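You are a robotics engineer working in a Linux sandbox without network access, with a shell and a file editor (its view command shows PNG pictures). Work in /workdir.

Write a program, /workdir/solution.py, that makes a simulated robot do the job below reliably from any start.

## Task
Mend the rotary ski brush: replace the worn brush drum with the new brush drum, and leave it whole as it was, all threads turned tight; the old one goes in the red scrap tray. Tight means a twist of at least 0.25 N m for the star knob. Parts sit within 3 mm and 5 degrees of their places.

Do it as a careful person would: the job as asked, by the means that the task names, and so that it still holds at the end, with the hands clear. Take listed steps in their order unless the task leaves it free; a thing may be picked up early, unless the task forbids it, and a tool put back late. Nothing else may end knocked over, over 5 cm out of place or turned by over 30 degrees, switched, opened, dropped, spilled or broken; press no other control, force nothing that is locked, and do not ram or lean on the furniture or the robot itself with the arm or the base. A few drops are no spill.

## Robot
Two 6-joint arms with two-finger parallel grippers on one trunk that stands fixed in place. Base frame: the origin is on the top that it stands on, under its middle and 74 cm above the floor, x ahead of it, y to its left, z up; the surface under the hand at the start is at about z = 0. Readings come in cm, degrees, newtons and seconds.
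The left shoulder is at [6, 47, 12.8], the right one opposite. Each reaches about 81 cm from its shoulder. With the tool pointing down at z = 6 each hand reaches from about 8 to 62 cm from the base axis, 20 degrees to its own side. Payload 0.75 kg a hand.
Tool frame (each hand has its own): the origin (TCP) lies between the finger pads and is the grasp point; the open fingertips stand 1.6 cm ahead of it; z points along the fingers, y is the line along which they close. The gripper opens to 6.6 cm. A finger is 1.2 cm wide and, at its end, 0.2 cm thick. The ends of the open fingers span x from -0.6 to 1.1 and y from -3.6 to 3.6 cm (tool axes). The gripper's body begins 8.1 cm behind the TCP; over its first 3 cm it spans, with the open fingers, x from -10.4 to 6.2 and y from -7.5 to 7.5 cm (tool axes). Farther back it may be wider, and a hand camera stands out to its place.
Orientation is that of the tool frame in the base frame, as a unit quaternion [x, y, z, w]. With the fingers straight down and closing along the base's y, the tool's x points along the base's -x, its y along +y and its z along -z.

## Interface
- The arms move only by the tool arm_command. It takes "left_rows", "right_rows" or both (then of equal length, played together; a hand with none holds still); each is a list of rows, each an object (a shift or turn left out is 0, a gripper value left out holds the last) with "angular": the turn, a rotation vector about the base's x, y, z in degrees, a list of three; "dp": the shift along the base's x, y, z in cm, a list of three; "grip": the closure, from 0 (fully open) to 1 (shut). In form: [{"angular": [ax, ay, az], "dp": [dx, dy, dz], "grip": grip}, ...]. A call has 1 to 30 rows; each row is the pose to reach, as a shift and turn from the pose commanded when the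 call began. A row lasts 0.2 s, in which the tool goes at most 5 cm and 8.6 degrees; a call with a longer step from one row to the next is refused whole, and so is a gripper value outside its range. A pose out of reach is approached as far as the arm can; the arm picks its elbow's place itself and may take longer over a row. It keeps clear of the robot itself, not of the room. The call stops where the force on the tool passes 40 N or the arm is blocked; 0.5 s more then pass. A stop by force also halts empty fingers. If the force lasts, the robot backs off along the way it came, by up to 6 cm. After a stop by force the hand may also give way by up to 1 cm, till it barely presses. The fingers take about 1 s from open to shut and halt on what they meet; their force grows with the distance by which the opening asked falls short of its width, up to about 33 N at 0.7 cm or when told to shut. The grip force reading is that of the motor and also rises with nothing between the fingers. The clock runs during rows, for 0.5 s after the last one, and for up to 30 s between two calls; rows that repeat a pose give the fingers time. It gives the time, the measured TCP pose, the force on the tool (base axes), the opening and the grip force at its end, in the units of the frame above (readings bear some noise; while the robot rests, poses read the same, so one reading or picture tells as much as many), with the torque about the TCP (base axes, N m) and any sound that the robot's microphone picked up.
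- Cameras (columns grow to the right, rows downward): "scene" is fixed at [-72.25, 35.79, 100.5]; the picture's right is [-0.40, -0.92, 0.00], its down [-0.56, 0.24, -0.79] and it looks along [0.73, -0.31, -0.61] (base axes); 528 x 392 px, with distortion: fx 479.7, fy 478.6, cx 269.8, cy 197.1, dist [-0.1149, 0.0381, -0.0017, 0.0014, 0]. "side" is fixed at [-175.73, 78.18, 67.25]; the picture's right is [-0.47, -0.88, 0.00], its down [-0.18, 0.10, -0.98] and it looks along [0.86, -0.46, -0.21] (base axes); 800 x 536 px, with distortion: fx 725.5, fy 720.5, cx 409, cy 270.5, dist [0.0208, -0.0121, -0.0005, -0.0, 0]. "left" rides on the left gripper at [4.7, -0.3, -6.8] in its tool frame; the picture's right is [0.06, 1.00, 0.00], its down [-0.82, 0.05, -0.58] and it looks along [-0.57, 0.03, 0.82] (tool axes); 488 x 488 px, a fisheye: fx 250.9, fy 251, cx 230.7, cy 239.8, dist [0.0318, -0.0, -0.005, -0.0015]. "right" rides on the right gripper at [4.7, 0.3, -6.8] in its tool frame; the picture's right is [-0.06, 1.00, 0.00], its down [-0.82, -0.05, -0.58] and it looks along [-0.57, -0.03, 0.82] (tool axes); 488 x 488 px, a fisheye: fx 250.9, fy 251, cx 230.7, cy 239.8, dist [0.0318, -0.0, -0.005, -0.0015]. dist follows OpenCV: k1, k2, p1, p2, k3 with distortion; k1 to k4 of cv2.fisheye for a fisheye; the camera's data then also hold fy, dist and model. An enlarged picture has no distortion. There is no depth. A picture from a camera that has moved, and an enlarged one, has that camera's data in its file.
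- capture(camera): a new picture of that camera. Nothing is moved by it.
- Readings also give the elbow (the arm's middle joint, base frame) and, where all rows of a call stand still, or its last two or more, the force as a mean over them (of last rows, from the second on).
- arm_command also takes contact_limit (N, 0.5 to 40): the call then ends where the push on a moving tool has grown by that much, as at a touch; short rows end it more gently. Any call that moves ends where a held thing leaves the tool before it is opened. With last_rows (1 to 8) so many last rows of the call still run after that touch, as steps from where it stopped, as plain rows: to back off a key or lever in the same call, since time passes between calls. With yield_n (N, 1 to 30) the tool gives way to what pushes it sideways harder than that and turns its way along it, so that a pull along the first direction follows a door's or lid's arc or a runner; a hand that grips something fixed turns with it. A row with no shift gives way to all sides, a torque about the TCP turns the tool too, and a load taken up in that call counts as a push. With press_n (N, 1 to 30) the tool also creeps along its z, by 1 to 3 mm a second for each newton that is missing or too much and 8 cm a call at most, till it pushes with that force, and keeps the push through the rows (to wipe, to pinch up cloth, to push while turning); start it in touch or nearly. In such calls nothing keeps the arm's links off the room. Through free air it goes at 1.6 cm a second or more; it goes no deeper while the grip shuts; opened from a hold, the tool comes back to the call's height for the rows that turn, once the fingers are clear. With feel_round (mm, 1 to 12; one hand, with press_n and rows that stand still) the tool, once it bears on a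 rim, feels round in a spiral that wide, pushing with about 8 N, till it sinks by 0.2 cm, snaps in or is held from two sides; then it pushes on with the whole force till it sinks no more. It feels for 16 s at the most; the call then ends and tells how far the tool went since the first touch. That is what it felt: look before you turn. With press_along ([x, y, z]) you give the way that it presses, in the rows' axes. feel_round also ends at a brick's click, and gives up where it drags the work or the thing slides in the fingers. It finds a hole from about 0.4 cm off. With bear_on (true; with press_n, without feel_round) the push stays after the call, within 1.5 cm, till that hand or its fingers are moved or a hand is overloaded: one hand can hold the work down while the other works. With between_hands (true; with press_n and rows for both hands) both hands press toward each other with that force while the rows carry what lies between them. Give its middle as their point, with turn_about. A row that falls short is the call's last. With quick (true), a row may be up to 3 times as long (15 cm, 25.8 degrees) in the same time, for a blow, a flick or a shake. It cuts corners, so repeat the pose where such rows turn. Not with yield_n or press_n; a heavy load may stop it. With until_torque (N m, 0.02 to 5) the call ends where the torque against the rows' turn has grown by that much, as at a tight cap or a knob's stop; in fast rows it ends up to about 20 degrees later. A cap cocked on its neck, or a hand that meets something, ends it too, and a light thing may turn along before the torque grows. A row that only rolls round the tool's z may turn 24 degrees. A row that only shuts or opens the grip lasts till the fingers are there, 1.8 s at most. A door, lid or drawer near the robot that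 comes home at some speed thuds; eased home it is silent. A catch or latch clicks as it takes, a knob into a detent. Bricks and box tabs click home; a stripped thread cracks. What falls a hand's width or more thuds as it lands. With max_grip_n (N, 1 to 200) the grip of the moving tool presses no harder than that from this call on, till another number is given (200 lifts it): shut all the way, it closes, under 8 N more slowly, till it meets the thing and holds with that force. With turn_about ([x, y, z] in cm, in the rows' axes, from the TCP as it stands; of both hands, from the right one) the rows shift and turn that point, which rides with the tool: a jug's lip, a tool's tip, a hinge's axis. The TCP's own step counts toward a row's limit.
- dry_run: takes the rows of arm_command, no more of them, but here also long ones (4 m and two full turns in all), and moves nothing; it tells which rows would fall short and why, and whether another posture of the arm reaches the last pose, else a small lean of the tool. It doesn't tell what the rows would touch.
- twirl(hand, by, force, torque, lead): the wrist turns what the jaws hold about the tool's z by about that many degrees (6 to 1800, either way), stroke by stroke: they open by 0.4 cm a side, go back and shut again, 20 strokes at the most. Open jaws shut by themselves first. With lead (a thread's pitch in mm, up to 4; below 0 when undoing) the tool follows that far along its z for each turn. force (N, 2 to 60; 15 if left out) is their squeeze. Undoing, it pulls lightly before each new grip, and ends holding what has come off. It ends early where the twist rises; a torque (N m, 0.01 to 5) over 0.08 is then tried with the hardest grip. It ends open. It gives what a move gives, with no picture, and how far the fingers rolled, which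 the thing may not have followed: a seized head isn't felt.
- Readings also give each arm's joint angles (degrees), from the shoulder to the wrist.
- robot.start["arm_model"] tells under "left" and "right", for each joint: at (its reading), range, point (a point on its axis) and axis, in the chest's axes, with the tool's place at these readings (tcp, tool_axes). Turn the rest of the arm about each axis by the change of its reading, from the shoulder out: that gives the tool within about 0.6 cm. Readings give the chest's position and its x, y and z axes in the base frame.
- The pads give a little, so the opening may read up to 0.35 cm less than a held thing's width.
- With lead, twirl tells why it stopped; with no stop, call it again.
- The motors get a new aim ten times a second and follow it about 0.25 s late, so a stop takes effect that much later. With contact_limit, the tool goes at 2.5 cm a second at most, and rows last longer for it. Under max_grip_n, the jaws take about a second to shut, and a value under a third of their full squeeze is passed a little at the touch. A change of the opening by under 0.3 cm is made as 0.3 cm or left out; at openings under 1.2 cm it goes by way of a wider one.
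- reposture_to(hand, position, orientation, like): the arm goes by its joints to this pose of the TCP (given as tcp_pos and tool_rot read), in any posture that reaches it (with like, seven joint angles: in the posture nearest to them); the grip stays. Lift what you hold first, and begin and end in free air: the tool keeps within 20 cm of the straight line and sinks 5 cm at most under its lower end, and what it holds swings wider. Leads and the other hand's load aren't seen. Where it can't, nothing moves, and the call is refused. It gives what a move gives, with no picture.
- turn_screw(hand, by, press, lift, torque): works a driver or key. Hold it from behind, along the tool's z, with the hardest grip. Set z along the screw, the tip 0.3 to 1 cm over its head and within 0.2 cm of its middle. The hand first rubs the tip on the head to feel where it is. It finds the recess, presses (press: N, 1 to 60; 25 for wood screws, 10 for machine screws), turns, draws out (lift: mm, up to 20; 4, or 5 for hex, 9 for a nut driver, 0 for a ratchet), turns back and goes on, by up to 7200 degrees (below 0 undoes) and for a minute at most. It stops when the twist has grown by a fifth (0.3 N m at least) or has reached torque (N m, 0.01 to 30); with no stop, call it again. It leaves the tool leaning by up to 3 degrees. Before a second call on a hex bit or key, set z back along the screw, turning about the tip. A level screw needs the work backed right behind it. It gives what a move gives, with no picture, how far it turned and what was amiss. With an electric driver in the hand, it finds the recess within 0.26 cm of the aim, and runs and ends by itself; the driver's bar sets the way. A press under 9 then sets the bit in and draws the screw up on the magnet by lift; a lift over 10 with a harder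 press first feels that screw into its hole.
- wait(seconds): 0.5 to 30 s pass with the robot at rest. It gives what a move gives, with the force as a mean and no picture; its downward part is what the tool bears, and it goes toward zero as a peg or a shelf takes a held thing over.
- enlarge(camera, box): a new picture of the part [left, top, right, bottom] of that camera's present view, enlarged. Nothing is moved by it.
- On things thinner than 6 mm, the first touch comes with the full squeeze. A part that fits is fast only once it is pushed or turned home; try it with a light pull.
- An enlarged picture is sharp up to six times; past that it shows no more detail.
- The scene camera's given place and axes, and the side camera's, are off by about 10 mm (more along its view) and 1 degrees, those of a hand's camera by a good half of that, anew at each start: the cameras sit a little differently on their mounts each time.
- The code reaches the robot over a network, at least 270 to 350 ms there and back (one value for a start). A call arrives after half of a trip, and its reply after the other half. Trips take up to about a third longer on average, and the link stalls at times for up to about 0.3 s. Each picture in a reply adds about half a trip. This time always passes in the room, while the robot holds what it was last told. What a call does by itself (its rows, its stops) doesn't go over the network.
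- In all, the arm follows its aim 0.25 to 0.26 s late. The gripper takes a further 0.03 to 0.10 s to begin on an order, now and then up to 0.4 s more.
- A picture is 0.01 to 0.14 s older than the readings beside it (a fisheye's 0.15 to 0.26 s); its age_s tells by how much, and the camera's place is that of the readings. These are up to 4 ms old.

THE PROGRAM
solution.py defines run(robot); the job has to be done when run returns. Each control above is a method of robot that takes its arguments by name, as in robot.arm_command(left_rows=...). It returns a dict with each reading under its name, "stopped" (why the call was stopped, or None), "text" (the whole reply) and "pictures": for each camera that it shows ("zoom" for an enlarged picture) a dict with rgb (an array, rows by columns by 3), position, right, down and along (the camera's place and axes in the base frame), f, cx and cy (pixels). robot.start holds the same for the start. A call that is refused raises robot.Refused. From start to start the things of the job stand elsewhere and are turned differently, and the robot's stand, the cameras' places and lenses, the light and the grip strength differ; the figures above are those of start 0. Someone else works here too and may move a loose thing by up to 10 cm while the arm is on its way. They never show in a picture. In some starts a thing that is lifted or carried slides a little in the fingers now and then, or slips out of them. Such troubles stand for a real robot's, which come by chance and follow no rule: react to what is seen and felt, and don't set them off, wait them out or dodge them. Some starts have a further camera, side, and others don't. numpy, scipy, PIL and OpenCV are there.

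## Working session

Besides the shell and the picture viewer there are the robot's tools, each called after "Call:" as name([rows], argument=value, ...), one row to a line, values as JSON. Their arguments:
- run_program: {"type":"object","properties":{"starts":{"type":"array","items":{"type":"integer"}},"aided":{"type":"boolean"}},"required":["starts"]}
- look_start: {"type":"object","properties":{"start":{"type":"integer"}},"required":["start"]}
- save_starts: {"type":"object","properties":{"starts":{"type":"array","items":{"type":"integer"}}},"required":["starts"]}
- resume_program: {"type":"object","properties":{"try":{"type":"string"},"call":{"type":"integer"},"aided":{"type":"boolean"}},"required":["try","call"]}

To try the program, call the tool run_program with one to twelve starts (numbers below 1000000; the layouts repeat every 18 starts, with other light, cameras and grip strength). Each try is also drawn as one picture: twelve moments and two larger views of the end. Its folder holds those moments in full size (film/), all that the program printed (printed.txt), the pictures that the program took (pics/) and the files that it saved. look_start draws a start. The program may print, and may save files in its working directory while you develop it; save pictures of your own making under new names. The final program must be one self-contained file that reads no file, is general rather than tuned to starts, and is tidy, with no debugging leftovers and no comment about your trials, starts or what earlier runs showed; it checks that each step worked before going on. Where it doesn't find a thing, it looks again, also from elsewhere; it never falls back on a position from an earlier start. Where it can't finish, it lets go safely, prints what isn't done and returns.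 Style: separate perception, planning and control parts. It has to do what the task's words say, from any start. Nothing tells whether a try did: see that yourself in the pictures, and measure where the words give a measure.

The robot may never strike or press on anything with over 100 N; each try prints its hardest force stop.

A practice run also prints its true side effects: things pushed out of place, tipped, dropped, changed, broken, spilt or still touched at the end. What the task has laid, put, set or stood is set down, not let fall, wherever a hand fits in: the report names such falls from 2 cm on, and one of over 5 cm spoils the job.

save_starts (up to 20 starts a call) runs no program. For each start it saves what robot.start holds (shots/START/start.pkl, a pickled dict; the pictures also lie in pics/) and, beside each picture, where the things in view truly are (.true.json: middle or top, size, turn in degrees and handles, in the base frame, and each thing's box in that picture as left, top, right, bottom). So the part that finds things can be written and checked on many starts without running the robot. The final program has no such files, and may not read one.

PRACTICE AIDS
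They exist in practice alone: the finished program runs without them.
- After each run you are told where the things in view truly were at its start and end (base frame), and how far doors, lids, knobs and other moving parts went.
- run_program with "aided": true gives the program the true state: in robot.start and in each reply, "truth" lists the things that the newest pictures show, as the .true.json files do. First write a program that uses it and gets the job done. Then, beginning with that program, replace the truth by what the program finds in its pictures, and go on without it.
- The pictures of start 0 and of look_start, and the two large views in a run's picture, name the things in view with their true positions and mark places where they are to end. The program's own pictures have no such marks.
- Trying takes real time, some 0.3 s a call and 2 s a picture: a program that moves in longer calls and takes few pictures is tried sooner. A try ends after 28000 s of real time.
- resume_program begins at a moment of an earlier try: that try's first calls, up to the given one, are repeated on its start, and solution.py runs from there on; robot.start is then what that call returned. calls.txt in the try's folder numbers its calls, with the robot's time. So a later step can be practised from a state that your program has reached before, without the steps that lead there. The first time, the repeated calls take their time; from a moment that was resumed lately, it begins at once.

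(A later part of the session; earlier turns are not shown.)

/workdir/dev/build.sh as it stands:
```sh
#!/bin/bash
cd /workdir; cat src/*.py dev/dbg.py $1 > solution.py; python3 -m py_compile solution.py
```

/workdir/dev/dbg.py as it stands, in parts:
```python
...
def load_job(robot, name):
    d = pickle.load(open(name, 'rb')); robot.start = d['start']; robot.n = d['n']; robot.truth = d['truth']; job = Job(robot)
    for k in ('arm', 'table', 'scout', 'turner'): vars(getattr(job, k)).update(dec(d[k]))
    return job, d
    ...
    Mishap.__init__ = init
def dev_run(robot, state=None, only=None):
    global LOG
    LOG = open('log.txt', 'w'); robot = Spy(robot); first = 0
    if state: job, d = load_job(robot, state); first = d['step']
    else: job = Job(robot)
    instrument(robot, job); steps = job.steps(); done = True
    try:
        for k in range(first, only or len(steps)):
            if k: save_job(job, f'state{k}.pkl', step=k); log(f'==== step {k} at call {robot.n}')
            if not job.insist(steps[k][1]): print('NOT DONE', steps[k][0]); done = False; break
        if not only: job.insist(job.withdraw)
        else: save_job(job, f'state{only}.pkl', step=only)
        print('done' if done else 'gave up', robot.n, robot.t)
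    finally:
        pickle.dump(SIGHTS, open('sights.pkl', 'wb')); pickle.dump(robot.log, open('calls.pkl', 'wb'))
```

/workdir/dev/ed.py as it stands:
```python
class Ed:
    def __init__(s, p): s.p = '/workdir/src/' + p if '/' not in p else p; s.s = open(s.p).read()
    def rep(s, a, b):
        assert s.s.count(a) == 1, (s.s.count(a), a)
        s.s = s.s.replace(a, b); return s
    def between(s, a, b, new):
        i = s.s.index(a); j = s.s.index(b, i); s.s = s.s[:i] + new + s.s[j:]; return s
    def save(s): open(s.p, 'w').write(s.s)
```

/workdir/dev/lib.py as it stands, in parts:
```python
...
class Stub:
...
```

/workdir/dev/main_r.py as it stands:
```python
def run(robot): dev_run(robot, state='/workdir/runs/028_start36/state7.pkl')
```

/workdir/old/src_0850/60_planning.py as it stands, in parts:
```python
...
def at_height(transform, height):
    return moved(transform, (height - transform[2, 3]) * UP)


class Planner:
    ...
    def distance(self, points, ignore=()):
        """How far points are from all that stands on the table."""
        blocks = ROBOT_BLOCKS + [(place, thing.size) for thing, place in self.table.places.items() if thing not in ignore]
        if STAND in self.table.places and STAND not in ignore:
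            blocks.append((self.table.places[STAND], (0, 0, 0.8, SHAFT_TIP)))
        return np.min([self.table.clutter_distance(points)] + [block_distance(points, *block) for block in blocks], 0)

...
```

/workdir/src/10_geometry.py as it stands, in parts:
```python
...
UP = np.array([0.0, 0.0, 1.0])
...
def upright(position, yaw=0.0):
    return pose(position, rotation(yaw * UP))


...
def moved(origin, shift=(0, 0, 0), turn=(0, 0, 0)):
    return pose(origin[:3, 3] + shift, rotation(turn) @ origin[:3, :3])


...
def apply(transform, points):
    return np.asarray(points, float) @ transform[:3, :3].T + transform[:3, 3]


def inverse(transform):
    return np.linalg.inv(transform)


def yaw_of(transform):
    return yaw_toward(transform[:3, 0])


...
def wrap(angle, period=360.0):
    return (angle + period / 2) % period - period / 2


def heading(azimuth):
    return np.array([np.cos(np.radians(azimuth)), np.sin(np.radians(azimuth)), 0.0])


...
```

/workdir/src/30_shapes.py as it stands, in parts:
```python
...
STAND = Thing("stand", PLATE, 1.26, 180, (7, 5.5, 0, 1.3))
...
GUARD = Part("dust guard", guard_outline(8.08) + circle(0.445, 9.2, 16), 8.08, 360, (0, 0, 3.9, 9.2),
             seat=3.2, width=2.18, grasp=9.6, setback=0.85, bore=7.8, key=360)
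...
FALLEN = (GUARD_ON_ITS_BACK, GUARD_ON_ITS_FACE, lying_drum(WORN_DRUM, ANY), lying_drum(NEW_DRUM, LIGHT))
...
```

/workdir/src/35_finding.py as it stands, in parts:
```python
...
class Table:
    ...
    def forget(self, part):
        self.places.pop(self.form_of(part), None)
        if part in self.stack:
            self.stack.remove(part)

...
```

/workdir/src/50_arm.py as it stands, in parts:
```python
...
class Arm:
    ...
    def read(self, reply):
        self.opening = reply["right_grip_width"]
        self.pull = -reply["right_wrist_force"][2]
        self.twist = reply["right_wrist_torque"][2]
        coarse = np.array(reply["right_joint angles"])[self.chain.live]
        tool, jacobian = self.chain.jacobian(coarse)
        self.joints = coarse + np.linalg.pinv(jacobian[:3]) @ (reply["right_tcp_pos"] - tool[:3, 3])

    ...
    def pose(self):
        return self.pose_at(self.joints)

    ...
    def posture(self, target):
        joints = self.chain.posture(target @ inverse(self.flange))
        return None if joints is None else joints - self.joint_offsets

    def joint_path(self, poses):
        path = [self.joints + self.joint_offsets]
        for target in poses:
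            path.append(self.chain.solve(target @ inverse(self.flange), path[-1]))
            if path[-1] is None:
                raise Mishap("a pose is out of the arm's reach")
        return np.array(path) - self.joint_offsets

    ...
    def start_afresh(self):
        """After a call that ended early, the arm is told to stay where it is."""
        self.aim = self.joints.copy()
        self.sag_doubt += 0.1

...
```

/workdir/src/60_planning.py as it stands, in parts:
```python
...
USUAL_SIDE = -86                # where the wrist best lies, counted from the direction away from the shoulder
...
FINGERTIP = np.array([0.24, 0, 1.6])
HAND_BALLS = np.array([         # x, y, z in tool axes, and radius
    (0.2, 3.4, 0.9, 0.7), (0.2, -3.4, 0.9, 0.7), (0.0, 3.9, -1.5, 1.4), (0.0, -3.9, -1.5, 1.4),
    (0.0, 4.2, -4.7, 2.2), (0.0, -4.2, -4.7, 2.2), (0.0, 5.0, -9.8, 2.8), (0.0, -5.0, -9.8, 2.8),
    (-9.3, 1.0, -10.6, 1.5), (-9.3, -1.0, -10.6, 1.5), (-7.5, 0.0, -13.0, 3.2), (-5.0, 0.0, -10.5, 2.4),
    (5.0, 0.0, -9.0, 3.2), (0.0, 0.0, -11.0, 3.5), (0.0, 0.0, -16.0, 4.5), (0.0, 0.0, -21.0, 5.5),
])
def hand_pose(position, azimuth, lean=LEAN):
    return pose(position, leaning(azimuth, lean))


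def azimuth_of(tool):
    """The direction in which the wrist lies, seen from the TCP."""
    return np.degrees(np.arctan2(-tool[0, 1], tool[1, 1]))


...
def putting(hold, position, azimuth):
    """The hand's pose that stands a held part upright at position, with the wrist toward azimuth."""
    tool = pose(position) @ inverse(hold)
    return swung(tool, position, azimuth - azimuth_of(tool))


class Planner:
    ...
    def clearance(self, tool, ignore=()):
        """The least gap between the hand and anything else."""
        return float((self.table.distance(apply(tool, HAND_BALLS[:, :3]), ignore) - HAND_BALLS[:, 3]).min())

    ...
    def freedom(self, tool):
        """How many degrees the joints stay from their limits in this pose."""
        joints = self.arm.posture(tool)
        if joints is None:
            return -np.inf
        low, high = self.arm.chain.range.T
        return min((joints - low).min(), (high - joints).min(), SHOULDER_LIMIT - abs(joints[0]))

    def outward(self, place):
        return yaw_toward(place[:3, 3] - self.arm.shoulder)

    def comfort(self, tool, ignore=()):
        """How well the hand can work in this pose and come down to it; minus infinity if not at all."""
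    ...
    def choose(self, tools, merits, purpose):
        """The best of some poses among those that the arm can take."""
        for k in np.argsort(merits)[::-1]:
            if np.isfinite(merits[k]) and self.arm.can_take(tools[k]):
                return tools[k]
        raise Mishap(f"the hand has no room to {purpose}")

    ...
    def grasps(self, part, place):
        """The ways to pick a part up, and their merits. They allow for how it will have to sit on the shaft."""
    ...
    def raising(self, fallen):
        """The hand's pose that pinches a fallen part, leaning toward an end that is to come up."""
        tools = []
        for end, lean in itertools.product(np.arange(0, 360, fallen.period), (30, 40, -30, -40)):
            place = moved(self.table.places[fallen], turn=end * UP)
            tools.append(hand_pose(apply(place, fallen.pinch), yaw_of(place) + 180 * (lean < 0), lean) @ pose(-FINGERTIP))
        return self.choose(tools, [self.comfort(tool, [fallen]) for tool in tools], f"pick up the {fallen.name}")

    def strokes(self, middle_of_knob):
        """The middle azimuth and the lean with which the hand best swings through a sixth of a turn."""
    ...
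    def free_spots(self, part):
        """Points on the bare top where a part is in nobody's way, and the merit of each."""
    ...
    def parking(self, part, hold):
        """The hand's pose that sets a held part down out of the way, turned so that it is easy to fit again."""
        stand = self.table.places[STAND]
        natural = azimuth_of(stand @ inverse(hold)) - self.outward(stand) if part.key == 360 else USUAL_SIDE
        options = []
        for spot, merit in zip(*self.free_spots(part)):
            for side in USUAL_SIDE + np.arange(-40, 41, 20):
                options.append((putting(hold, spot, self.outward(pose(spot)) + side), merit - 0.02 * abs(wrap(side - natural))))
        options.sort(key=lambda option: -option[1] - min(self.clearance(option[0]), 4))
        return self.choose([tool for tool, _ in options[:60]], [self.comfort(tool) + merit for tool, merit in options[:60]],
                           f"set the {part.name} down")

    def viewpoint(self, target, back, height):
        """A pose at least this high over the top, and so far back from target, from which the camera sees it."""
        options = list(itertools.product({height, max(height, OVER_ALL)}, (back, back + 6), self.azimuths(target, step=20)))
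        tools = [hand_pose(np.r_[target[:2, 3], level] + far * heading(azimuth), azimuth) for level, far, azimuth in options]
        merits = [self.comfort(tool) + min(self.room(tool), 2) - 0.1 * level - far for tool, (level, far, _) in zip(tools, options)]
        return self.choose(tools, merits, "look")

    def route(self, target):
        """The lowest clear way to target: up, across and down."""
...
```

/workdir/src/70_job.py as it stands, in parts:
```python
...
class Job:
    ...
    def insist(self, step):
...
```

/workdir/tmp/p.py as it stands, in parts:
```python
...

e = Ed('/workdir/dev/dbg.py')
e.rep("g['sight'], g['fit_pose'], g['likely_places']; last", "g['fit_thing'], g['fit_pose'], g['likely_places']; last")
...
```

View /workdir/tmp/m.png

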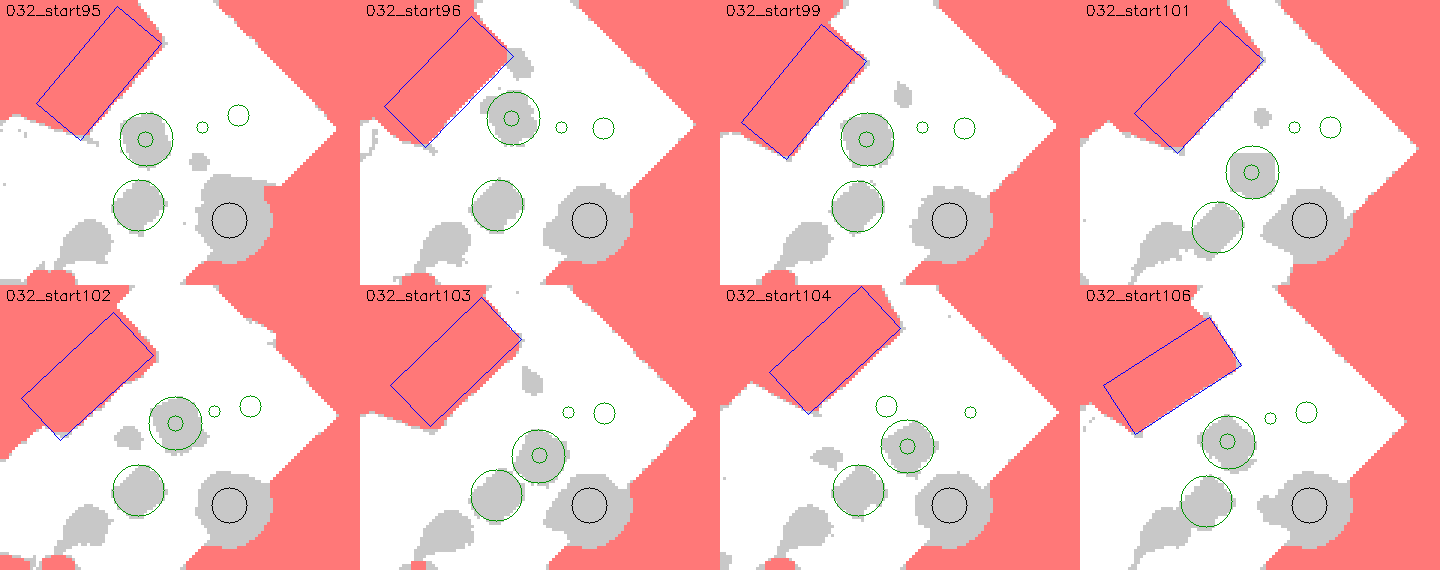

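```bash
cd /workdir; python3 - <<'EOF'
import sys; sys.path.insert(0, '/workdir/dev')
from ed import Ed
Ed('60_planning.py').between('    def raising(', '    def strokes(', '''    def raising(self, fallen):
        """The hand's pose that pinches a fallen part, leaning toward an end that is to come up."""
        tools, merits = [], []
        for end, lean in itertools.product(np.arange(0, 360, fallen.period), (40, -40, 30, -30, 20, -20, 10)):
            pinching = hand_pose(fallen.pinch, 180 * (lean < 0), lean) @ pose(-FINGERTIP)
            over_top = (apply(inverse(fallen.lie) @ pinching, HAND_BALLS[:, :3])[:, 2] - HAND_BALLS[:, 3]).min()
            if over_top > 0.5:
                tools.append(moved(self.table.places[fallen], turn=end * UP) @ pinching)
                merits.append(self.comfort(tools[-1], [fallen]) + min(over_top, 3) + 0.05 * abs(lean))
        return self.choose(tools, merits, f"pick up the {fallen.name}")

''').save()
EOF
cat > dev/t21.py <<'EOF'
exec(open('/workdir/dev/lib.py').read())
F = FALLEN[int(sys.argv[1])]; rng = np.random.default_rng(1); ok = n = 0
lean = lambda t: np.degrees(np.arctan2(-(t[:3,2] @ heading(azimuth_of(t))), -t[2,2]))
for s in (95,96,99,101,102,103,104,106):
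  for rep in range(int(sys.argv[2])):
    r = Stub(); r.n=0; job, d = load_job(r, f'runs/032_start{s}/state7.pkl'); pl, arm, table = job.planner, job.arm, job.table
    a, b = table.places[GUARD][:3,3], table.places[STAND][:3,3]; table.forget(F.part)
    while True:
        place = upright((a + rng.uniform(0, 1) * (b - a) + rng.normal(0, 6, 3)) * (1,1,0), rng.uniform(-180, 180))
        if table.distance(place[:3,3][None])[0] > 4.5: break
    table.places[F] = place; t0 = time.time(); msg = f'{s} {place[:2,3]} {yaw_of(place):4.0f} room {table.distance(place[:3,3][None], [F])[0]:.0f}'; n += 1
    try:
        pl.viewpoint(place, back=0, height=12)
        tool = pl.raising(F)
        if tool[:3, 2] @ place[:3, 0] > 0: place = moved(place, turn=180 * UP)
        msg += f' pick side {wrap(azimuth_of(tool)-pl.outward(tool)):.0f} lean {lean(tool):.0f} free {pl.freedom(tool):.0f} clr {pl.clearance(tool,[F]):.1f}'
        way = pl.route(moved(tool, 5*UP)); arm.joint_path(way)
        arm.load, arm.hold = F.part, inverse(tool) @ place @ F.lie; table.forget(F.part); arm.joints = arm.posture(at_height(tool, 14))
        end = pl.parking(F.part, arm.hold); way = pl.route(moved(end, 3*UP)); jp = arm.joint_path(way)
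        low = min(apply(t @ arm.hold, F.part.hull)[:,2].min() for t in way)
        msg += f' | park {end[:2,3]} side {wrap(azimuth_of(end)-pl.outward(end)):.0f} lean {lean(end):.0f} free {pl.freedom(end):.0f} low {low:.1f} j6 {jp[0,5]:.0f}>{jp[-1,5]:.0f}'
        p = end @ arm.hold; table.places[F.part] = upright(p[:3,3], yaw_of(p)); arm.load = None; arm.joints = arm.posture(moved(end, 4.5*UP))
        arm.joint_path(pl.route(pl.viewpoint(p, back=0, height=30)))
        tools, merits = pl.grasps(F.part, table.places[F.part]); msg += f' | repick {max(merits):.1f}'; ok += 1
        if low < 1 or max(merits) < 0 or pl.freedom(end) < 5 or abs(lean(end)) > 65: print(msg)
    except Mishap as e: print(msg + ' MISHAP ' + str(e))
print(ok, n)
EOF
python3 dev/t21.py 0 6 & python3 dev/t21.py 3 4 > tmp/o3.txt; wait; echo; cat tmp/o3.txt
```

```text
95 [ 25.04 -32.41] -170 room 6 pick side -33 lean -20 free 19 clr 4.7 | park [ 40.66 -49.08] side -104 lean 70 free 41 low 3.0 j6 56>46 | repick 8.0
95 [ 18.24 -28.43]  169 room 6 MISHAP the hand has no room to pick up the fallen dust guard
95 [ 14.41 -32.76]  122 room 7 MISHAP the hand has no room to pick up the fallen dust guard
96 [ 21.17 -32.4 ] -111 room 11 pick side 31 lean -20 free 17 clr 2.1 | park [ 42.66 -49.08] side -104 lean 70 free 41 low 3.0 j6 -53>43 | repick 5.7
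96 [ 28.29 -43.43]  -10 room 8 pick side -16 lean 20 free 53 clr 2.8 | park [ 36.5  -53.17] side -47 lean -70 free 26 low 3.0 j6 11>140 | repick 11.4
96 [ 30.1  -40.42]  121 room 5 pick side -85 lean -40 free 21 clr 4.1 | park [ 36.97 -50.93] side -84 lean 50 free 41 low 2.8 j6 125>45 | repick -4.0
96 [ 26.77 -40.37]  167 room 8 pick side -37 lean -20 free 20 clr 3.4 | park [ 42.66 -49.08] side -104 lean 70 free 41 low 3.0 j6 60>43 | repick 5.7
96 [ 40.3  -48.24]   32 room 9 pick side 31 lean 20 free 45 clr 4.7 | park [ 36.5  -53.17] side -47 lean -70 free 26 low 2.5 j6 -26>140 | repick 11.4
96 [ 41.57 -53.02]  139 room 14 pick side -36 lean -40 free 33 clr 5.6 | park [ 36.97 -50.93] side -84 lean 50 free 41 low 3.0 j6 82>45 | repick -4.0
99 [ 39.17 -53.57]  -66 room 14 pick side -49 lean 10 free 56 clr 3.7 | park [ 36.44 -53.07] side -47 lean -80 free 18 low 2.7 j6 41>149 | repick 11.6
99 [ 33.47 -51.67]  -16 room 12 pick side -5 lean 20 free 50 clr 7.5 | park [ 36.5  -53.17] side -47 lean -70 free 29 low 2.9 j6 1>138 | repick 11.6
101 [ 44.18 -37.32]  110 room 6 pick side -90 lean -30 free 41 clr 2.4 | park [ 40.22 -54.72] side -125 lean 60 free 34 low 3.0 j6 109>50 | repick -4.3
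101 [ 27.44 -45.83]   84 room 8 pick side -110 lean -30 free 34 clr 3.2 | park [ 40.22 -54.72] side -125 lean 60 free 34 low 3.0 j6 133>50 | repick -4.3
101 [ 32.52 -53.52] -123 room 10 pick side -100 lean 20 free 38 clr 4.4 | park [ 34.67 -59.09] side -47 lean -70 free 28 low 3.0 j6 75>139 | repick 8.1
102 [ 24.62 -47.25]  -85 room 9 pick side -71 lean 20 free 36 clr 3.6 | park [ 36.55 -55.14] side -47 lean -70 free 26 low 3.0 j6 51>141 | repick 10.6
102 [ 21.19 -32.31]   38 room 5 pick side -5 lean 20 free 34 clr 0.9 | park [ 36.55 -55.14] side -47 lean -70 free 26 low 2.7 j6 4>141 | repick 10.6
102 [ 35.77 -50.71]  -41 room 7 pick side -30 lean 20 free 50 clr 5.1 | park [ 36.55 -55.14] side -47 lean -70 free 26 low 3.0 j6 24>141 | repick 10.6
102 [ 33.82 -49.12]  -13 room 6 pick side -8 lean 20 free 49 clr 2.9 | park [ 36.55 -55.14] side -47 lean -70 free 26 low 2.8 j6 7>141 | repick 10.6
102 [ 30.08 -50.23] -132 room 9 pick side -116 lean 10 free 34 clr 1.8 | park [ 34.63 -58.98] side -47 lean -80 free 15 low 3.0 j6 104>152 | repick 7.9
103 [ 40.99 -58.5 ]   -8 room 14 pick side 10 lean 10 free 47 clr -0.5 | park [ 32.78 -62.94] side -47 lean -80 free 13 low 3.0 j6 -7>154 | repick 5.0
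103 [ 34.05 -57.49]  -29 room 16 pick side -7 lean 10 free 54 clr 3.4 | park [ 32.78 -62.94] side -47 lean -80 free 13 low 3.0 j6 8>154 | repick 5.0
104 [ 31.34 -12.47]    1 room 11 MISHAP the hand has no room to pick up the fallen dust guard
104 [ 31.37 -15.77]    1 room 9 pick side -45 lean 10 free 32 clr -0.4 | park [ 38.36 -25.13] side -88 lean -80 free 15 low 3.0 j6 40>134 | repick 11.4
104 [  3.34 -25.89]  -95 room 7 MISHAP the hand has no room to pick up the fallen dust guard
106 [ 34.04 -53.28] -121 room 17 pick side -101 lean 10 free 45 clr 2.1 | park [ 36.44 -53.07] side -47 lean -80 free 15 low 3.0 j6 90>153 | repick 9.6
106 [ 20.24 -37.67]  128 room 7 pick side -99 lean -20 free 9 clr 3.2 | park [ 38.72 -47.1 ] side -104 lean 70 free 41 low 3.0 j6 123>40 | repick -4.1
106 [ 24.24 -39.96] -123 room 10 pick side -135 lean 20 free 18 clr 1.5 | park [ 36.3  -45.32] side -47 lean -70 free 25 low 3.0 j6 107>142 | repick 11.8
106 [ 17.37 -30.05]  113 room 7 pick side 48 lean 10 free 5 clr 2.1 | park [ 36.44 -53.07] side -47 lean -80 free 15 low 3.0 j6 -40>153 | repick 9.6
106 [ 46.96 -27.61]  105 room 7 MISHAP the hand has no room to pick up the fallen dust guard
43 48

95 [ 21.72 -29.36]  -71 room 7 pick side -115 lean 40 free 28 clr 2.7 | park [ 34.87 -70.19] side -86 lean -50 free 38 low 3.0 j6 69>133 | repick -1.8
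95 [ 27.6  -36.65]  -86 room 7 pick side -107 lean 40 free 33 clr 2.3 | park [ 34.87 -70.19] side -86 lean -50 free 38 low 3.0 j6 64>133 | repick -1.8
95 [ 18.24 -28.43]  169 room 6 pick side -63 lean 40 free 46 clr 2.3 | park [ 34.87 -70.19] side -86 lean -50 free 38 low 3.0 j6 40>133 | repick -1.8
101 [ 26.7  -41.13]  -19 room 6 pick side -32 lean 30 free 52 clr 1.8 MISHAP the hand has no room to set the new drum down
101 [ 27.91 -42.35]    2 room 7 pick side -9 lean 30 free 51 clr 1.0 MISHAP the hand has no room to set the new drum down
101 [ 21.34 -45.11]  -77 room 5 pick side -77 lean 40 free 31 clr 1.0 MISHAP the hand has no room to set the new drum down
102 [ 21.19 -32.31]   38 room 5 pick side -5 lean 30 free 34 clr 0.6 MISHAP the hand has no room to set the new drum down
103 [ 27.36 -54.54] -148 room 6 MISHAP the hand has no room to pick up the fallen new drum
104 [  3.34 -25.89]  -95 room 7 MISHAP the hand has no room to pick up the fallen new drum
106 [ 17.37 -30.05]  113 room 7 pick side -118 lean 40 free 21 clr 2.5 | park [ 30.87 -66.19] side -86 lean -50 free 36 low 3.0 j6 65>135 | repick -inf
106 [ 46.96 -27.61]  105 room 7 pick side -98 lean 40 free 39 clr 4.7 | park [ 30.87 -66.19] side -86 lean -50 free 36 low 3.0 j6 72>135 | repick -inf
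26 32
```

```bash
cd /workdir; python3 - <<'EOF'
import sys; sys.path.insert(0, '/workdir/dev')
from ed import Ed
e = Ed('60_planning.py').rep('0.05 * abs(lean)', '0.1 * abs(lean)')
e.between('        options = []\n        for spot, merit in zip(*self.free_spots', '    def viewpoint', '''        options = []
        for spot, merit in zip(*self.free_spots(part)):
            for side in USUAL_SIDE + np.arange(-80, 81, 20):
                tool = putting(hold, spot, self.outward(pose(spot)) + side)
                options.append((tool, merit - (0.05 if part.key == 360 else 0.01) * abs(wrap(side - natural))))
        options.sort(key=lambda option: -option[1] - min(self.clearance(option[0]), 4))
        options = list(itertools.islice((option for option in options if self.freedom(option[0]) > 1), 60))
        return self.choose([tool for tool, _ in options], [self.comfort(tool) + merit for tool, merit in options],
                           f"set the {part.name} down")

''').save()
EOF
python3 dev/t21.py 0 4 | grep -v "lean -[78]0 " & python3 dev/t21.py 3 4 > tmp/o3.txt; wait; echo; cat tmp/o3.txt; echo "def run(robot): dev_run(robot, state='/workdir/runs/032_start95/state7.pkl')" > dev/main_r.py; dev/build.sh dev/main_r.py
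```

```text
95 [ 25.04 -32.41] -170 room 6 pick side -33 lean -20 free 19 clr 4.7 | park [ 43.91 -46.3 ] side -166 lean 70 free 26 low 3.0 j6 56>27 | repick 11.4
95 [ 18.24 -28.43]  169 room 6 MISHAP the hand has no room to pick up the fallen dust guard
96 [ 12.96 -33.08]  122 room 6 MISHAP the hand has no room to pick up the fallen dust guard
96 [ 21.17 -32.4 ] -111 room 11 pick side 31 lean -20 free 17 clr 2.1 | park [ 39.89 -48.24] side -166 lean 70 free 18 low 3.0 j6 -53>24 | repick 11.4
99 [ 26.61 -40.5 ]  167 room 9 pick side -37 lean -20 free 20 clr 3.2 | park [ 39.89 -48.24] side -166 lean 70 free 18 low 3.0 j6 57>22 | repick 11.4
101 [ 39.02 -55.48]  -66 room 12 MISHAP the hand has no room to pick up the fallen dust guard
104 [ 40.19 -24.36] -147 room 11 pick side -0 lean -20 free 42 clr 1.9 | park [ 43.96 -40.47] side -166 lean 70 free 28 low 3.0 j6 -1>22 | repick 11.4
106 [ 15.83 -31.3 ] -130 room 9 MISHAP the hand has no room to pick up the fallen dust guard
28 32

95 [ 21.72 -29.36]  -71 room 7 pick side -115 lean 40 free 28 clr 2.7 | park [ 32.82 -68.13] side -106 lean -50 free 30 low 3.0 j6 69>142 | repick -inf
95 [ 27.6  -36.65]  -86 room 7 pick side -107 lean 40 free 33 clr 2.3 | park [ 32.82 -68.13] side -106 lean -50 free 30 low 3.0 j6 64>142 | repick -inf
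95 [ 18.24 -28.43]  169 room 6 pick side -63 lean 40 free 46 clr 2.3 | park [ 32.82 -68.13] side -106 lean -50 free 30 low 3.0 j6 40>142 | repick -inf
101 [ 21.34 -45.11]  -77 room 5 pick side -77 lean 40 free 31 clr 1.0 | park [ 26.99 -70.23] side -46 lean -50 free 33 low 3.0 j6 35>121 | repick -0.5
103 [ 27.36 -54.54] -148 room 6 MISHAP the hand has no room to pick up the fallen new drum
104 [  3.34 -25.89]  -95 room 7 MISHAP the hand has no room to pick up the fallen new drum
106 [ 17.37 -30.05]  113 room 7 pick side -118 lean 40 free 21 clr 2.5 | park [ 30.87 -66.19] side -86 lean -50 free 36 low 3.0 j6 65>135 | repick -inf
106 [ 46.96 -27.61]  105 room 7 pick side -98 lean 40 free 39 clr 4.7 | park [ 30.87 -66.19] side -86 lean -50 free 36 low 3.0 j6 72>135 | repick -inf
30 32
```

Call:
resume_program(try="032_start95", call=305, aided=true)

```text
start 95: the program ran to its end; ended at 1029 s after 219 calls; force stops 0; side effects: none; picture: runs/033_start95/film.png
truly, at the start (base frame, cm): new brush drum middle [25.4, -36.1, 3.5], turned 178.0 degrees; clamp disc middle [10.6, -16.3, 10.4], turned -45.0 degrees; dust guard middle [11.5, -15.4, 7.8], turned -45.0 degrees; star knob middle [10.6, -16.3, 13.5], turned -45.0 degrees; worn brush drum middle [10.6, -16.3, 6.3], turned -45.0 degrees; scrap top [32.5, -18.4, 0.4], turned 20.0 degrees; red scrap tray middle [32.5, -18.4, 1.5], turned 20.0 degrees; brush stand middle [10.6, -16.3, 6.6], turned -45.0 degrees
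truly, at the end (base frame, cm): new brush drum middle [10.6, -16.2, 6.3], turned -105.0 degrees; clamp disc middle [10.6, -16.2, 10.4], turned -46.0 degrees; dust guard middle [11.5, -15.5, 7.8], turned -44.0 degrees; star knob middle [10.6, -16.3, 13.5], turned -65.0 degrees; worn brush drum middle [32.6, -18.0, 3.9], turned -78.0 degrees; scrap top [32.5, -18.4, 0.4], turned 20.0 degrees; red scrap tray middle [32.5, -18.4, 1.5], turned 20.0 degrees
Trouble: the dust guard slipped out of the fingers
done 524 1028.5
```

```bash
cd /workdir; grep -A62 "MISHAP" runs/033_start95/log.txt | cut -c1-210 | head -64
```

```text
!!!! MISHAP 327 620.7 the dust guard slipped out of the fingers p[ 36.61 -39.83  18.79] az-75 err[ 13.25 -12.79  -5.81] w0.0 F[-0.7, -0.9, -0.3] Tz-0.02
[327 620.7] recover 
    [328 622.4] follow  3 1  p[ 36.81 -39.89  19.38] az-75 err[ 0.2  -0.06  0.38] w3.0 F[-1.2, -0.2, -4.5] Tz0.04 
    [329 624.0] grip 7  p[ 36.85 -39.81  19.5 ] az-75 err[0.24 0.02 0.5 ] w6.6 F[1.1, -0.6, -3.1] Tz-0.01 
[329 624.0] look_for dust guard 
 [329 624.0] inspect stand
    [331 628.4] follow  7  p[ 11.37 -16.76  19.3 ] az0 err[ 0.26 -0.    0.8 ] w6.6 F[-2.0, -5.3, -1.4] Tz-0.14 
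   sight#5 stand q0.91 [ 11.1  -16.77   0.17] y-46.3 t0.0 d [-0.01 -0.01  0.01] | stand [10.6, -16.3, 6.6] y-45.0 t0 f0.0 0.2s 
   sight#6 dust guard q0.24 [ 11.13 -16.77   2.67] y-81.8 t0.0 d [ 0.04  0.   -0.53] | dust guard [35.2, -42.6, 4.6] y-121.0 t0 f0.0 0.6s NONE
 [333 628.4] search dust guard
    [335 634.7] follow    p[ 36.5  -39.22  30.42] az-79 err[-0.11  0.6   0.42] w6.6 F[-1.8, 0.9, -4.2] Tz0.04 
   find dust guard [(34.1, -42.8, -126), (-8.8, -34.2, -4), (-10.6, -36.6, 134), (-6.0, -37.1, 5)] | dust guard [35.2, -42.6, 4.6] y-121.0 t0 f0.0 2.0s
    [338 640.0] follow    p[ 34.55 -46.63  22.43] az-80 err[-0.24  0.16  0.43] w6.6 F[0.8, 0.3, 3.1] Tz0.04 
   sight#7 dust guard q0.85 [ 34.16 -42.84   0.23] y-122.5 t0.0 d [ 0.06  0.   -0.27] | dust guard [35.2, -42.6, 4.6] y-121.0 t0 f0.0 4.5s 
   sight#8 F0 q0.19 [ 34.72 -42.22   0.21] y57.5 t0.0 d [ 0.62  0.62 -0.29] | fallen dust guard [35.2, -42.6, 4.6] y-121.0 t0 f0.0 3.8s NONE
   sight#9 F1 q0.13 [ 35.37 -41.92  -0.15] y22.0 t0.0 d [ 1.27  0.92 -0.65] | fallen dust guard [35.2, -42.6, 4.6] y-121.0 t0 f0.0 4.0s NONE
 [339 640.0] inspect stand
    [341 657.4] follow  7  p[ 10.89 -16.79  18.53] az0 err[-0.21 -0.02  0.03] w6.6 F[-1.9, -3.2, -0.2] Tz-0.01 
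   sight#10 stand q0.92 [ 11.09 -16.79   0.15] y-46.3 t0.0 d [-0.01 -0.02 -0.02] | stand [10.6, -16.3, 6.6] y-45.0 t0 f0.0 0.1s 
[342 657.4] fit dust guard
 [342 657.4] stand_up dust guard
 [342 657.4] approach dust guard
    [344 662.7] follow  7  p[ 34.24 -43.89  14.41] az-82 err[-0.03 -0.2   0.08] w6.6 F[6.2, -1.5, 0.2] Tz0.04 
   sight#11 dust guard q0.92 [ 34.14 -42.87   0.13] y-122.5 t0.0 d [-0.01 -0.02 -0.1 ] | dust guard [35.2, -42.6, 4.6] y-121.0 t0 f0.0 0.9s 
 [345 662.7] grasp dust guard  
    [346 665.9] follow  4 1  p[ 34.12 -43.79  12.34] az-83 err[-0.13 -0.08  0.01] w4.4 F[1.7, -0.6, 3.0] Tz-0.02 
    [347 667.0] follow   p[ 34.17 -43.65  11.29] az-82 err[-0.08  0.06  0.06] w4.4 F[0.1, -1.4, 2.7] Tz0.06 
    [348 668.1] follow   p[ 34.28 -43.73  10.65] az-83 err[ 0.03 -0.02  0.22] w4.4 F[0.8, -1.3, 3.4] Tz-0.03 
    [349 669.2] follow   p[ 34.25 -43.71   9.9 ] az-83 err[-0.01  0.    0.18] w4.4 F[1.6, -1.6, 3.6] Tz0.04 
    [349 669.2] lower  False p[ 34.25 -43.71   9.9 ] az-83 err[-0.01  0.    0.18] w4.4 F[1.6, -1.6, 3.6] Tz0.04 
    [350 670.7] grip 0  p[ 34.2  -43.62   9.84] az-83 err[-0.05  0.09  0.12] w2.28 F[1.1, -0.5, 4.1] Tz0.12 
    [351 671.8] follow   1  p[ 34.28 -43.73  11.16] az-82 err[ 0.03 -0.02 -0.07] w2.28 F[-1.4, -0.7, -5.3] Tz0.01 | dust guard [35.3, -42.8, 5.9] y-121.0 t0 f1.3 
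 [351 671.8] put_on 
 [352 671.8] check_stand 
    [354 675.9] follow    p[ 23.68 -26.98  24.56] az-40 err[ 0.34  0.09 -0.04] w2.28 F[0.1, -0.7, -4.7] Tz0.02 | dust guard [24.1, -25.5, 19.3] y-79.0 t0 f14.6 
   sight#12 clamp disc q0.75 [ 11.15 -16.69   9.95] y-46.3 t0.0 d [0.06 0.09 0.15] | clamp disc [10.6, -16.2, 10.4] y-46.0 t0 f9.8 0.1s 
    [356 679.0] follow    p[ 12.01 -16.73  25.  ] az-7 err[0.18 0.17 0.08] w2.28 F[0.3, 0.8, 2.4] Tz-0.04 | dust guard [11.6, -15.3, 19.8] y-46.0 t0 f15.1 
 [356 679.0] measure_hold 
   sight#13 dust guard q0.80 [ 11.05 -16.66  15.13] y-46.7 t1.8 d [-0.23  0.02 -0.08] | dust guard [11.6, -15.3, 19.7] y-45.0 t0 f15.1 1.8s 
    [358 683.1] follow   1  p[ 11.74 -16.95  16.63] az-7 err[ 0.02 -0.07  0.1 ] w2.28 F[2.0, 1.6, 3.2] Tz-0.1 | dust guard [11.5, -15.6, 11.4] y-45.0 t1 f6.7 
    [359 684.2] follow   1  p[ 11.7  -16.9   15.69] az-7 err[-0.02 -0.03 -0.04] w2.28 F[1.4, 0.5, 2.7] Tz-0.04 | dust guard [11.5, -15.5, 10.4] y-45.0 t2 f5.7 
    [360 685.4] follow   p[ 11.64 -16.92  15.32] az-6 err[-0.08 -0.05 -0.01] w2.28 F[0.9, 1.3, 2.1] Tz-0.04 | dust guard [11.4, -15.5, 10.1] y-45.0 t1 f5.4 
    [361 686.5] follow   p[ 11.69 -16.88  15.06] az-6 err[-0.04 -0.01  0.13] w2.28 F[0.8, 2.2, 2.8] Tz0.02 | dust guard [11.5, -15.4, 9.8] y-45.0 t2 f5.1 
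    [362 687.6] follow   p[ 11.68 -16.89  14.75] az-6 err[-0.04 -0.02  0.23] w2.28 F[1.1, 2.4, 2.9] Tz-0.04 | dust guard [11.5, -15.4, 9.5] y-45.0 t1 f4.8 
    [363 688.7] follow   p[ 11.71 -16.91  13.95] az-6 err[-0.01 -0.04  0.13] w2.28 F[1.5, 1.7, 3.2] Tz0.0 | dust guard [11.5, -15.5, 8.7] y-45.0 t2 f4.0 
    [364 689.8] follow   p[ 11.72 -16.93  13.54] az-7 err[-0.   -0.06  0.11] w2.28 F[2.1, 1.4, 2.8] Tz-0.01 | dust guard [11.5, -15.5, 8.3] y-45.0 t2 f3.6 
    [365 690.9] follow   p[ 11.72 -16.91  13.21] az-6 err[-0.01 -0.04  0.19] w2.28 F[1.9, 2.1, 3.3] Tz0.0 | dust guard [11.5, -15.5, 8.0] y-45.0 t1 f3.3 
    [366 692.0] follow   p[ 11.74 -16.93  13.04] az-6 err[ 0.01 -0.05  0.41] w2.28 F[4.1, 2.1, 9.8] Tz0.08 | dust guard [11.4, -15.5, 7.8] y-45.0 t0 f3.2 
    [367 693.1] follow   p[ 11.73 -16.91  13.03] az-7 err[ 0.01 -0.03  0.8 ] w2.28 F[5.1, 0.2, 16.7] Tz0.1 | dust guard [11.4, -15.5, 7.8] y-45.0 t0 f3.2 
    [367 693.1] lower  True p[ 11.73 -16.91  13.03] az-7 err[ 0.01 -0.03  0.8 ] w2.28 F[5.1, 0.2, 16.7] Tz0.1 | dust guard [11.4, -15.5, 7.8] y-45.0 t0 f3.2 
 [367 693.1] let_go 
    [368 694.1] follow   0  p[ 11.77 -16.94  13.16] az-6 err[ 0.04 -0.07  0.13] w2.28 F[-3.1, -3.5, -2.9] Tz-0.01 | dust guard [11.5, -15.5, 7.9] y-44.0 t1 f3.3 
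    [369 695.9] follow  3 1  p[ 11.65 -16.84  17.45] az-6 err[-0.07  0.04 -0.08] w3.28 F[0.2, -0.8, -4.9] Tz0.07 
 [369 695.9] inspect stand
    [371 698.6] follow  7  p[ 11.1  -16.96  18.56] az0 err[ 0.01 -0.18  0.06] w6.58 F[-2.6, -6.6, -1.8] Tz-0.11 
   sight#14 stand q0.79 [ 11.11 -16.78   0.15] y-46.3 t0.0 d [0.02 0.   0.  ] | stand [10.6, -16.3, 6.6] y-45.0 t0 f0.0 0.2s 
   sight#15 dust guard q0.93 [ 11.14 -16.84   3.26] y-45.6 t0.0 d [ 0.03 -0.06  0.06] | dust guard [11.5, -15.5, 7.8] y-44.0 t0 f3.2 0.6s 
==== step 8 at call 373
[373 698.6] screw_on 
[373 698.6] fit dust guard
 [373 698.6] inspect stand
    [375 702.2] follow  7  p[ 11.12 -16.74  18.58] az0 err[0.01 0.04 0.08] w6.58 F[-1.5, -6.0, -0.2] Tz0.12 
   sight#16 stand q0.84 [ 11.07 -16.75   0.15] y-46.3 t0.0 d [-0.03  0.03 -0.  ] | stand [10.6, -16.3, 6.6] y-45.0 t0 f0.0 0.1s 
```

View /workdir/runs/033_start95/film.png

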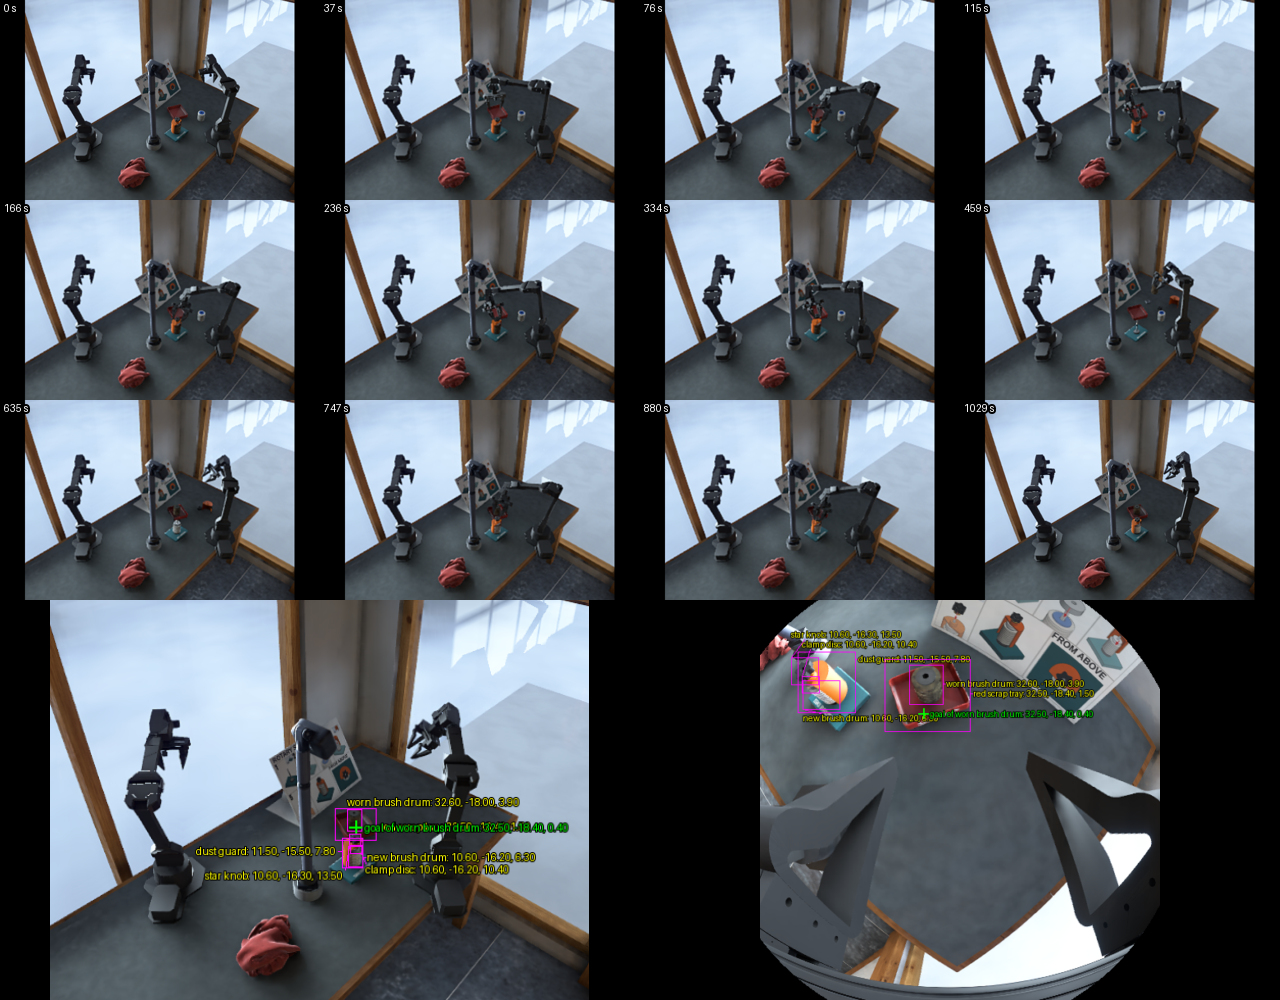

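```bash
cd /workdir; python3 - <<'EOF'
import sys; sys.path.insert(0, '/workdir/dev')
from ed import Ed
e = Ed('/workdir/dev/dbg.py').rep("def dev_run(robot, state=None, only=None):", "def dev_run(robot, state=None, only=None, hook=None):")
e.rep("    try:\n        for k in range(first", "    try:\n        if hook: hook(job, robot)\n        for k in range(first")
e.s += '''def after_slip(part, n):
    def hook(job, robot):
        robot.n = n; job.arm.read(robot.last); job.arm.start_afresh(); job.table.forget(part); job.insist(job.recover)
    return hook
'''
e.save()
EOF
echo "def run(robot): dev_run(robot, state='/workdir/runs/032_start95/state7.pkl', only=8, hook=after_slip(GUARD, 327))" > dev/main_r.py; dev/build.sh dev/main_r.py
```

```text
(no output)
```

Call:
resume_program(try="032_start95", call=327, aided=true)

```text
start 95: the program ran to its end; ended at 750 s after 83 calls; force stops 0; side effects: none; picture: runs/034_start95/film.png
truly, at the start (base frame, cm): new brush drum middle [25.4, -36.1, 3.5], turned 178.0 degrees; clamp disc middle [10.6, -16.3, 10.4], turned -45.0 degrees; dust guard middle [11.5, -15.4, 7.8], turned -45.0 degrees; star knob middle [10.6, -16.3, 13.5], turned -45.0 degrees; worn brush drum middle [10.6, -16.3, 6.3], turned -45.0 degrees; scrap top [32.5, -18.4, 0.4], turned 20.0 degrees; red scrap tray middle [32.5, -18.4, 1.5], turned 20.0 degrees; brush stand middle [10.6, -16.3, 6.6], turned -45.0 degrees
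truly, at the end (base frame, cm): new brush drum middle [10.6, -16.2, 6.3], turned -105.0 degrees; clamp disc middle [10.6, -16.2, 10.4], turned -46.0 degrees; dust guard middle [14.4, -31.7, 2.4], turned -19.0 degrees; star knob middle [37.0, -36.9, 1.2], turned 172.0 degrees; worn brush drum middle [32.6, -18.0, 3.9], turned -78.0 degrees; scrap top [32.5, -18.4, 0.4], turned 20.0 degrees; brush stand middle [10.6, -16.3, 6.6], turned -45.0 degrees; red scrap tray middle [32.5, -18.4, 1.5], turned 20.0 degrees
Trouble: the hand has no room to pick up the fallen dust guard
Trouble: the hand has no room to pick up the fallen dust guard
Trouble: the hand has no room to pick up the fallen dust guard
Trouble: the hand has no room to pick up the fallen dust guard
Trouble: the hand has no room to pick up the fallen dust guard
Trouble: the hand has no room to pick up the fallen dust guard
Trouble: the hand has no room to pick up the fallen dust guard
Trouble: the hand has no room to pick up the fallen dust guard
NOT DONE fit the dust guard
gave up 410 749.4
```

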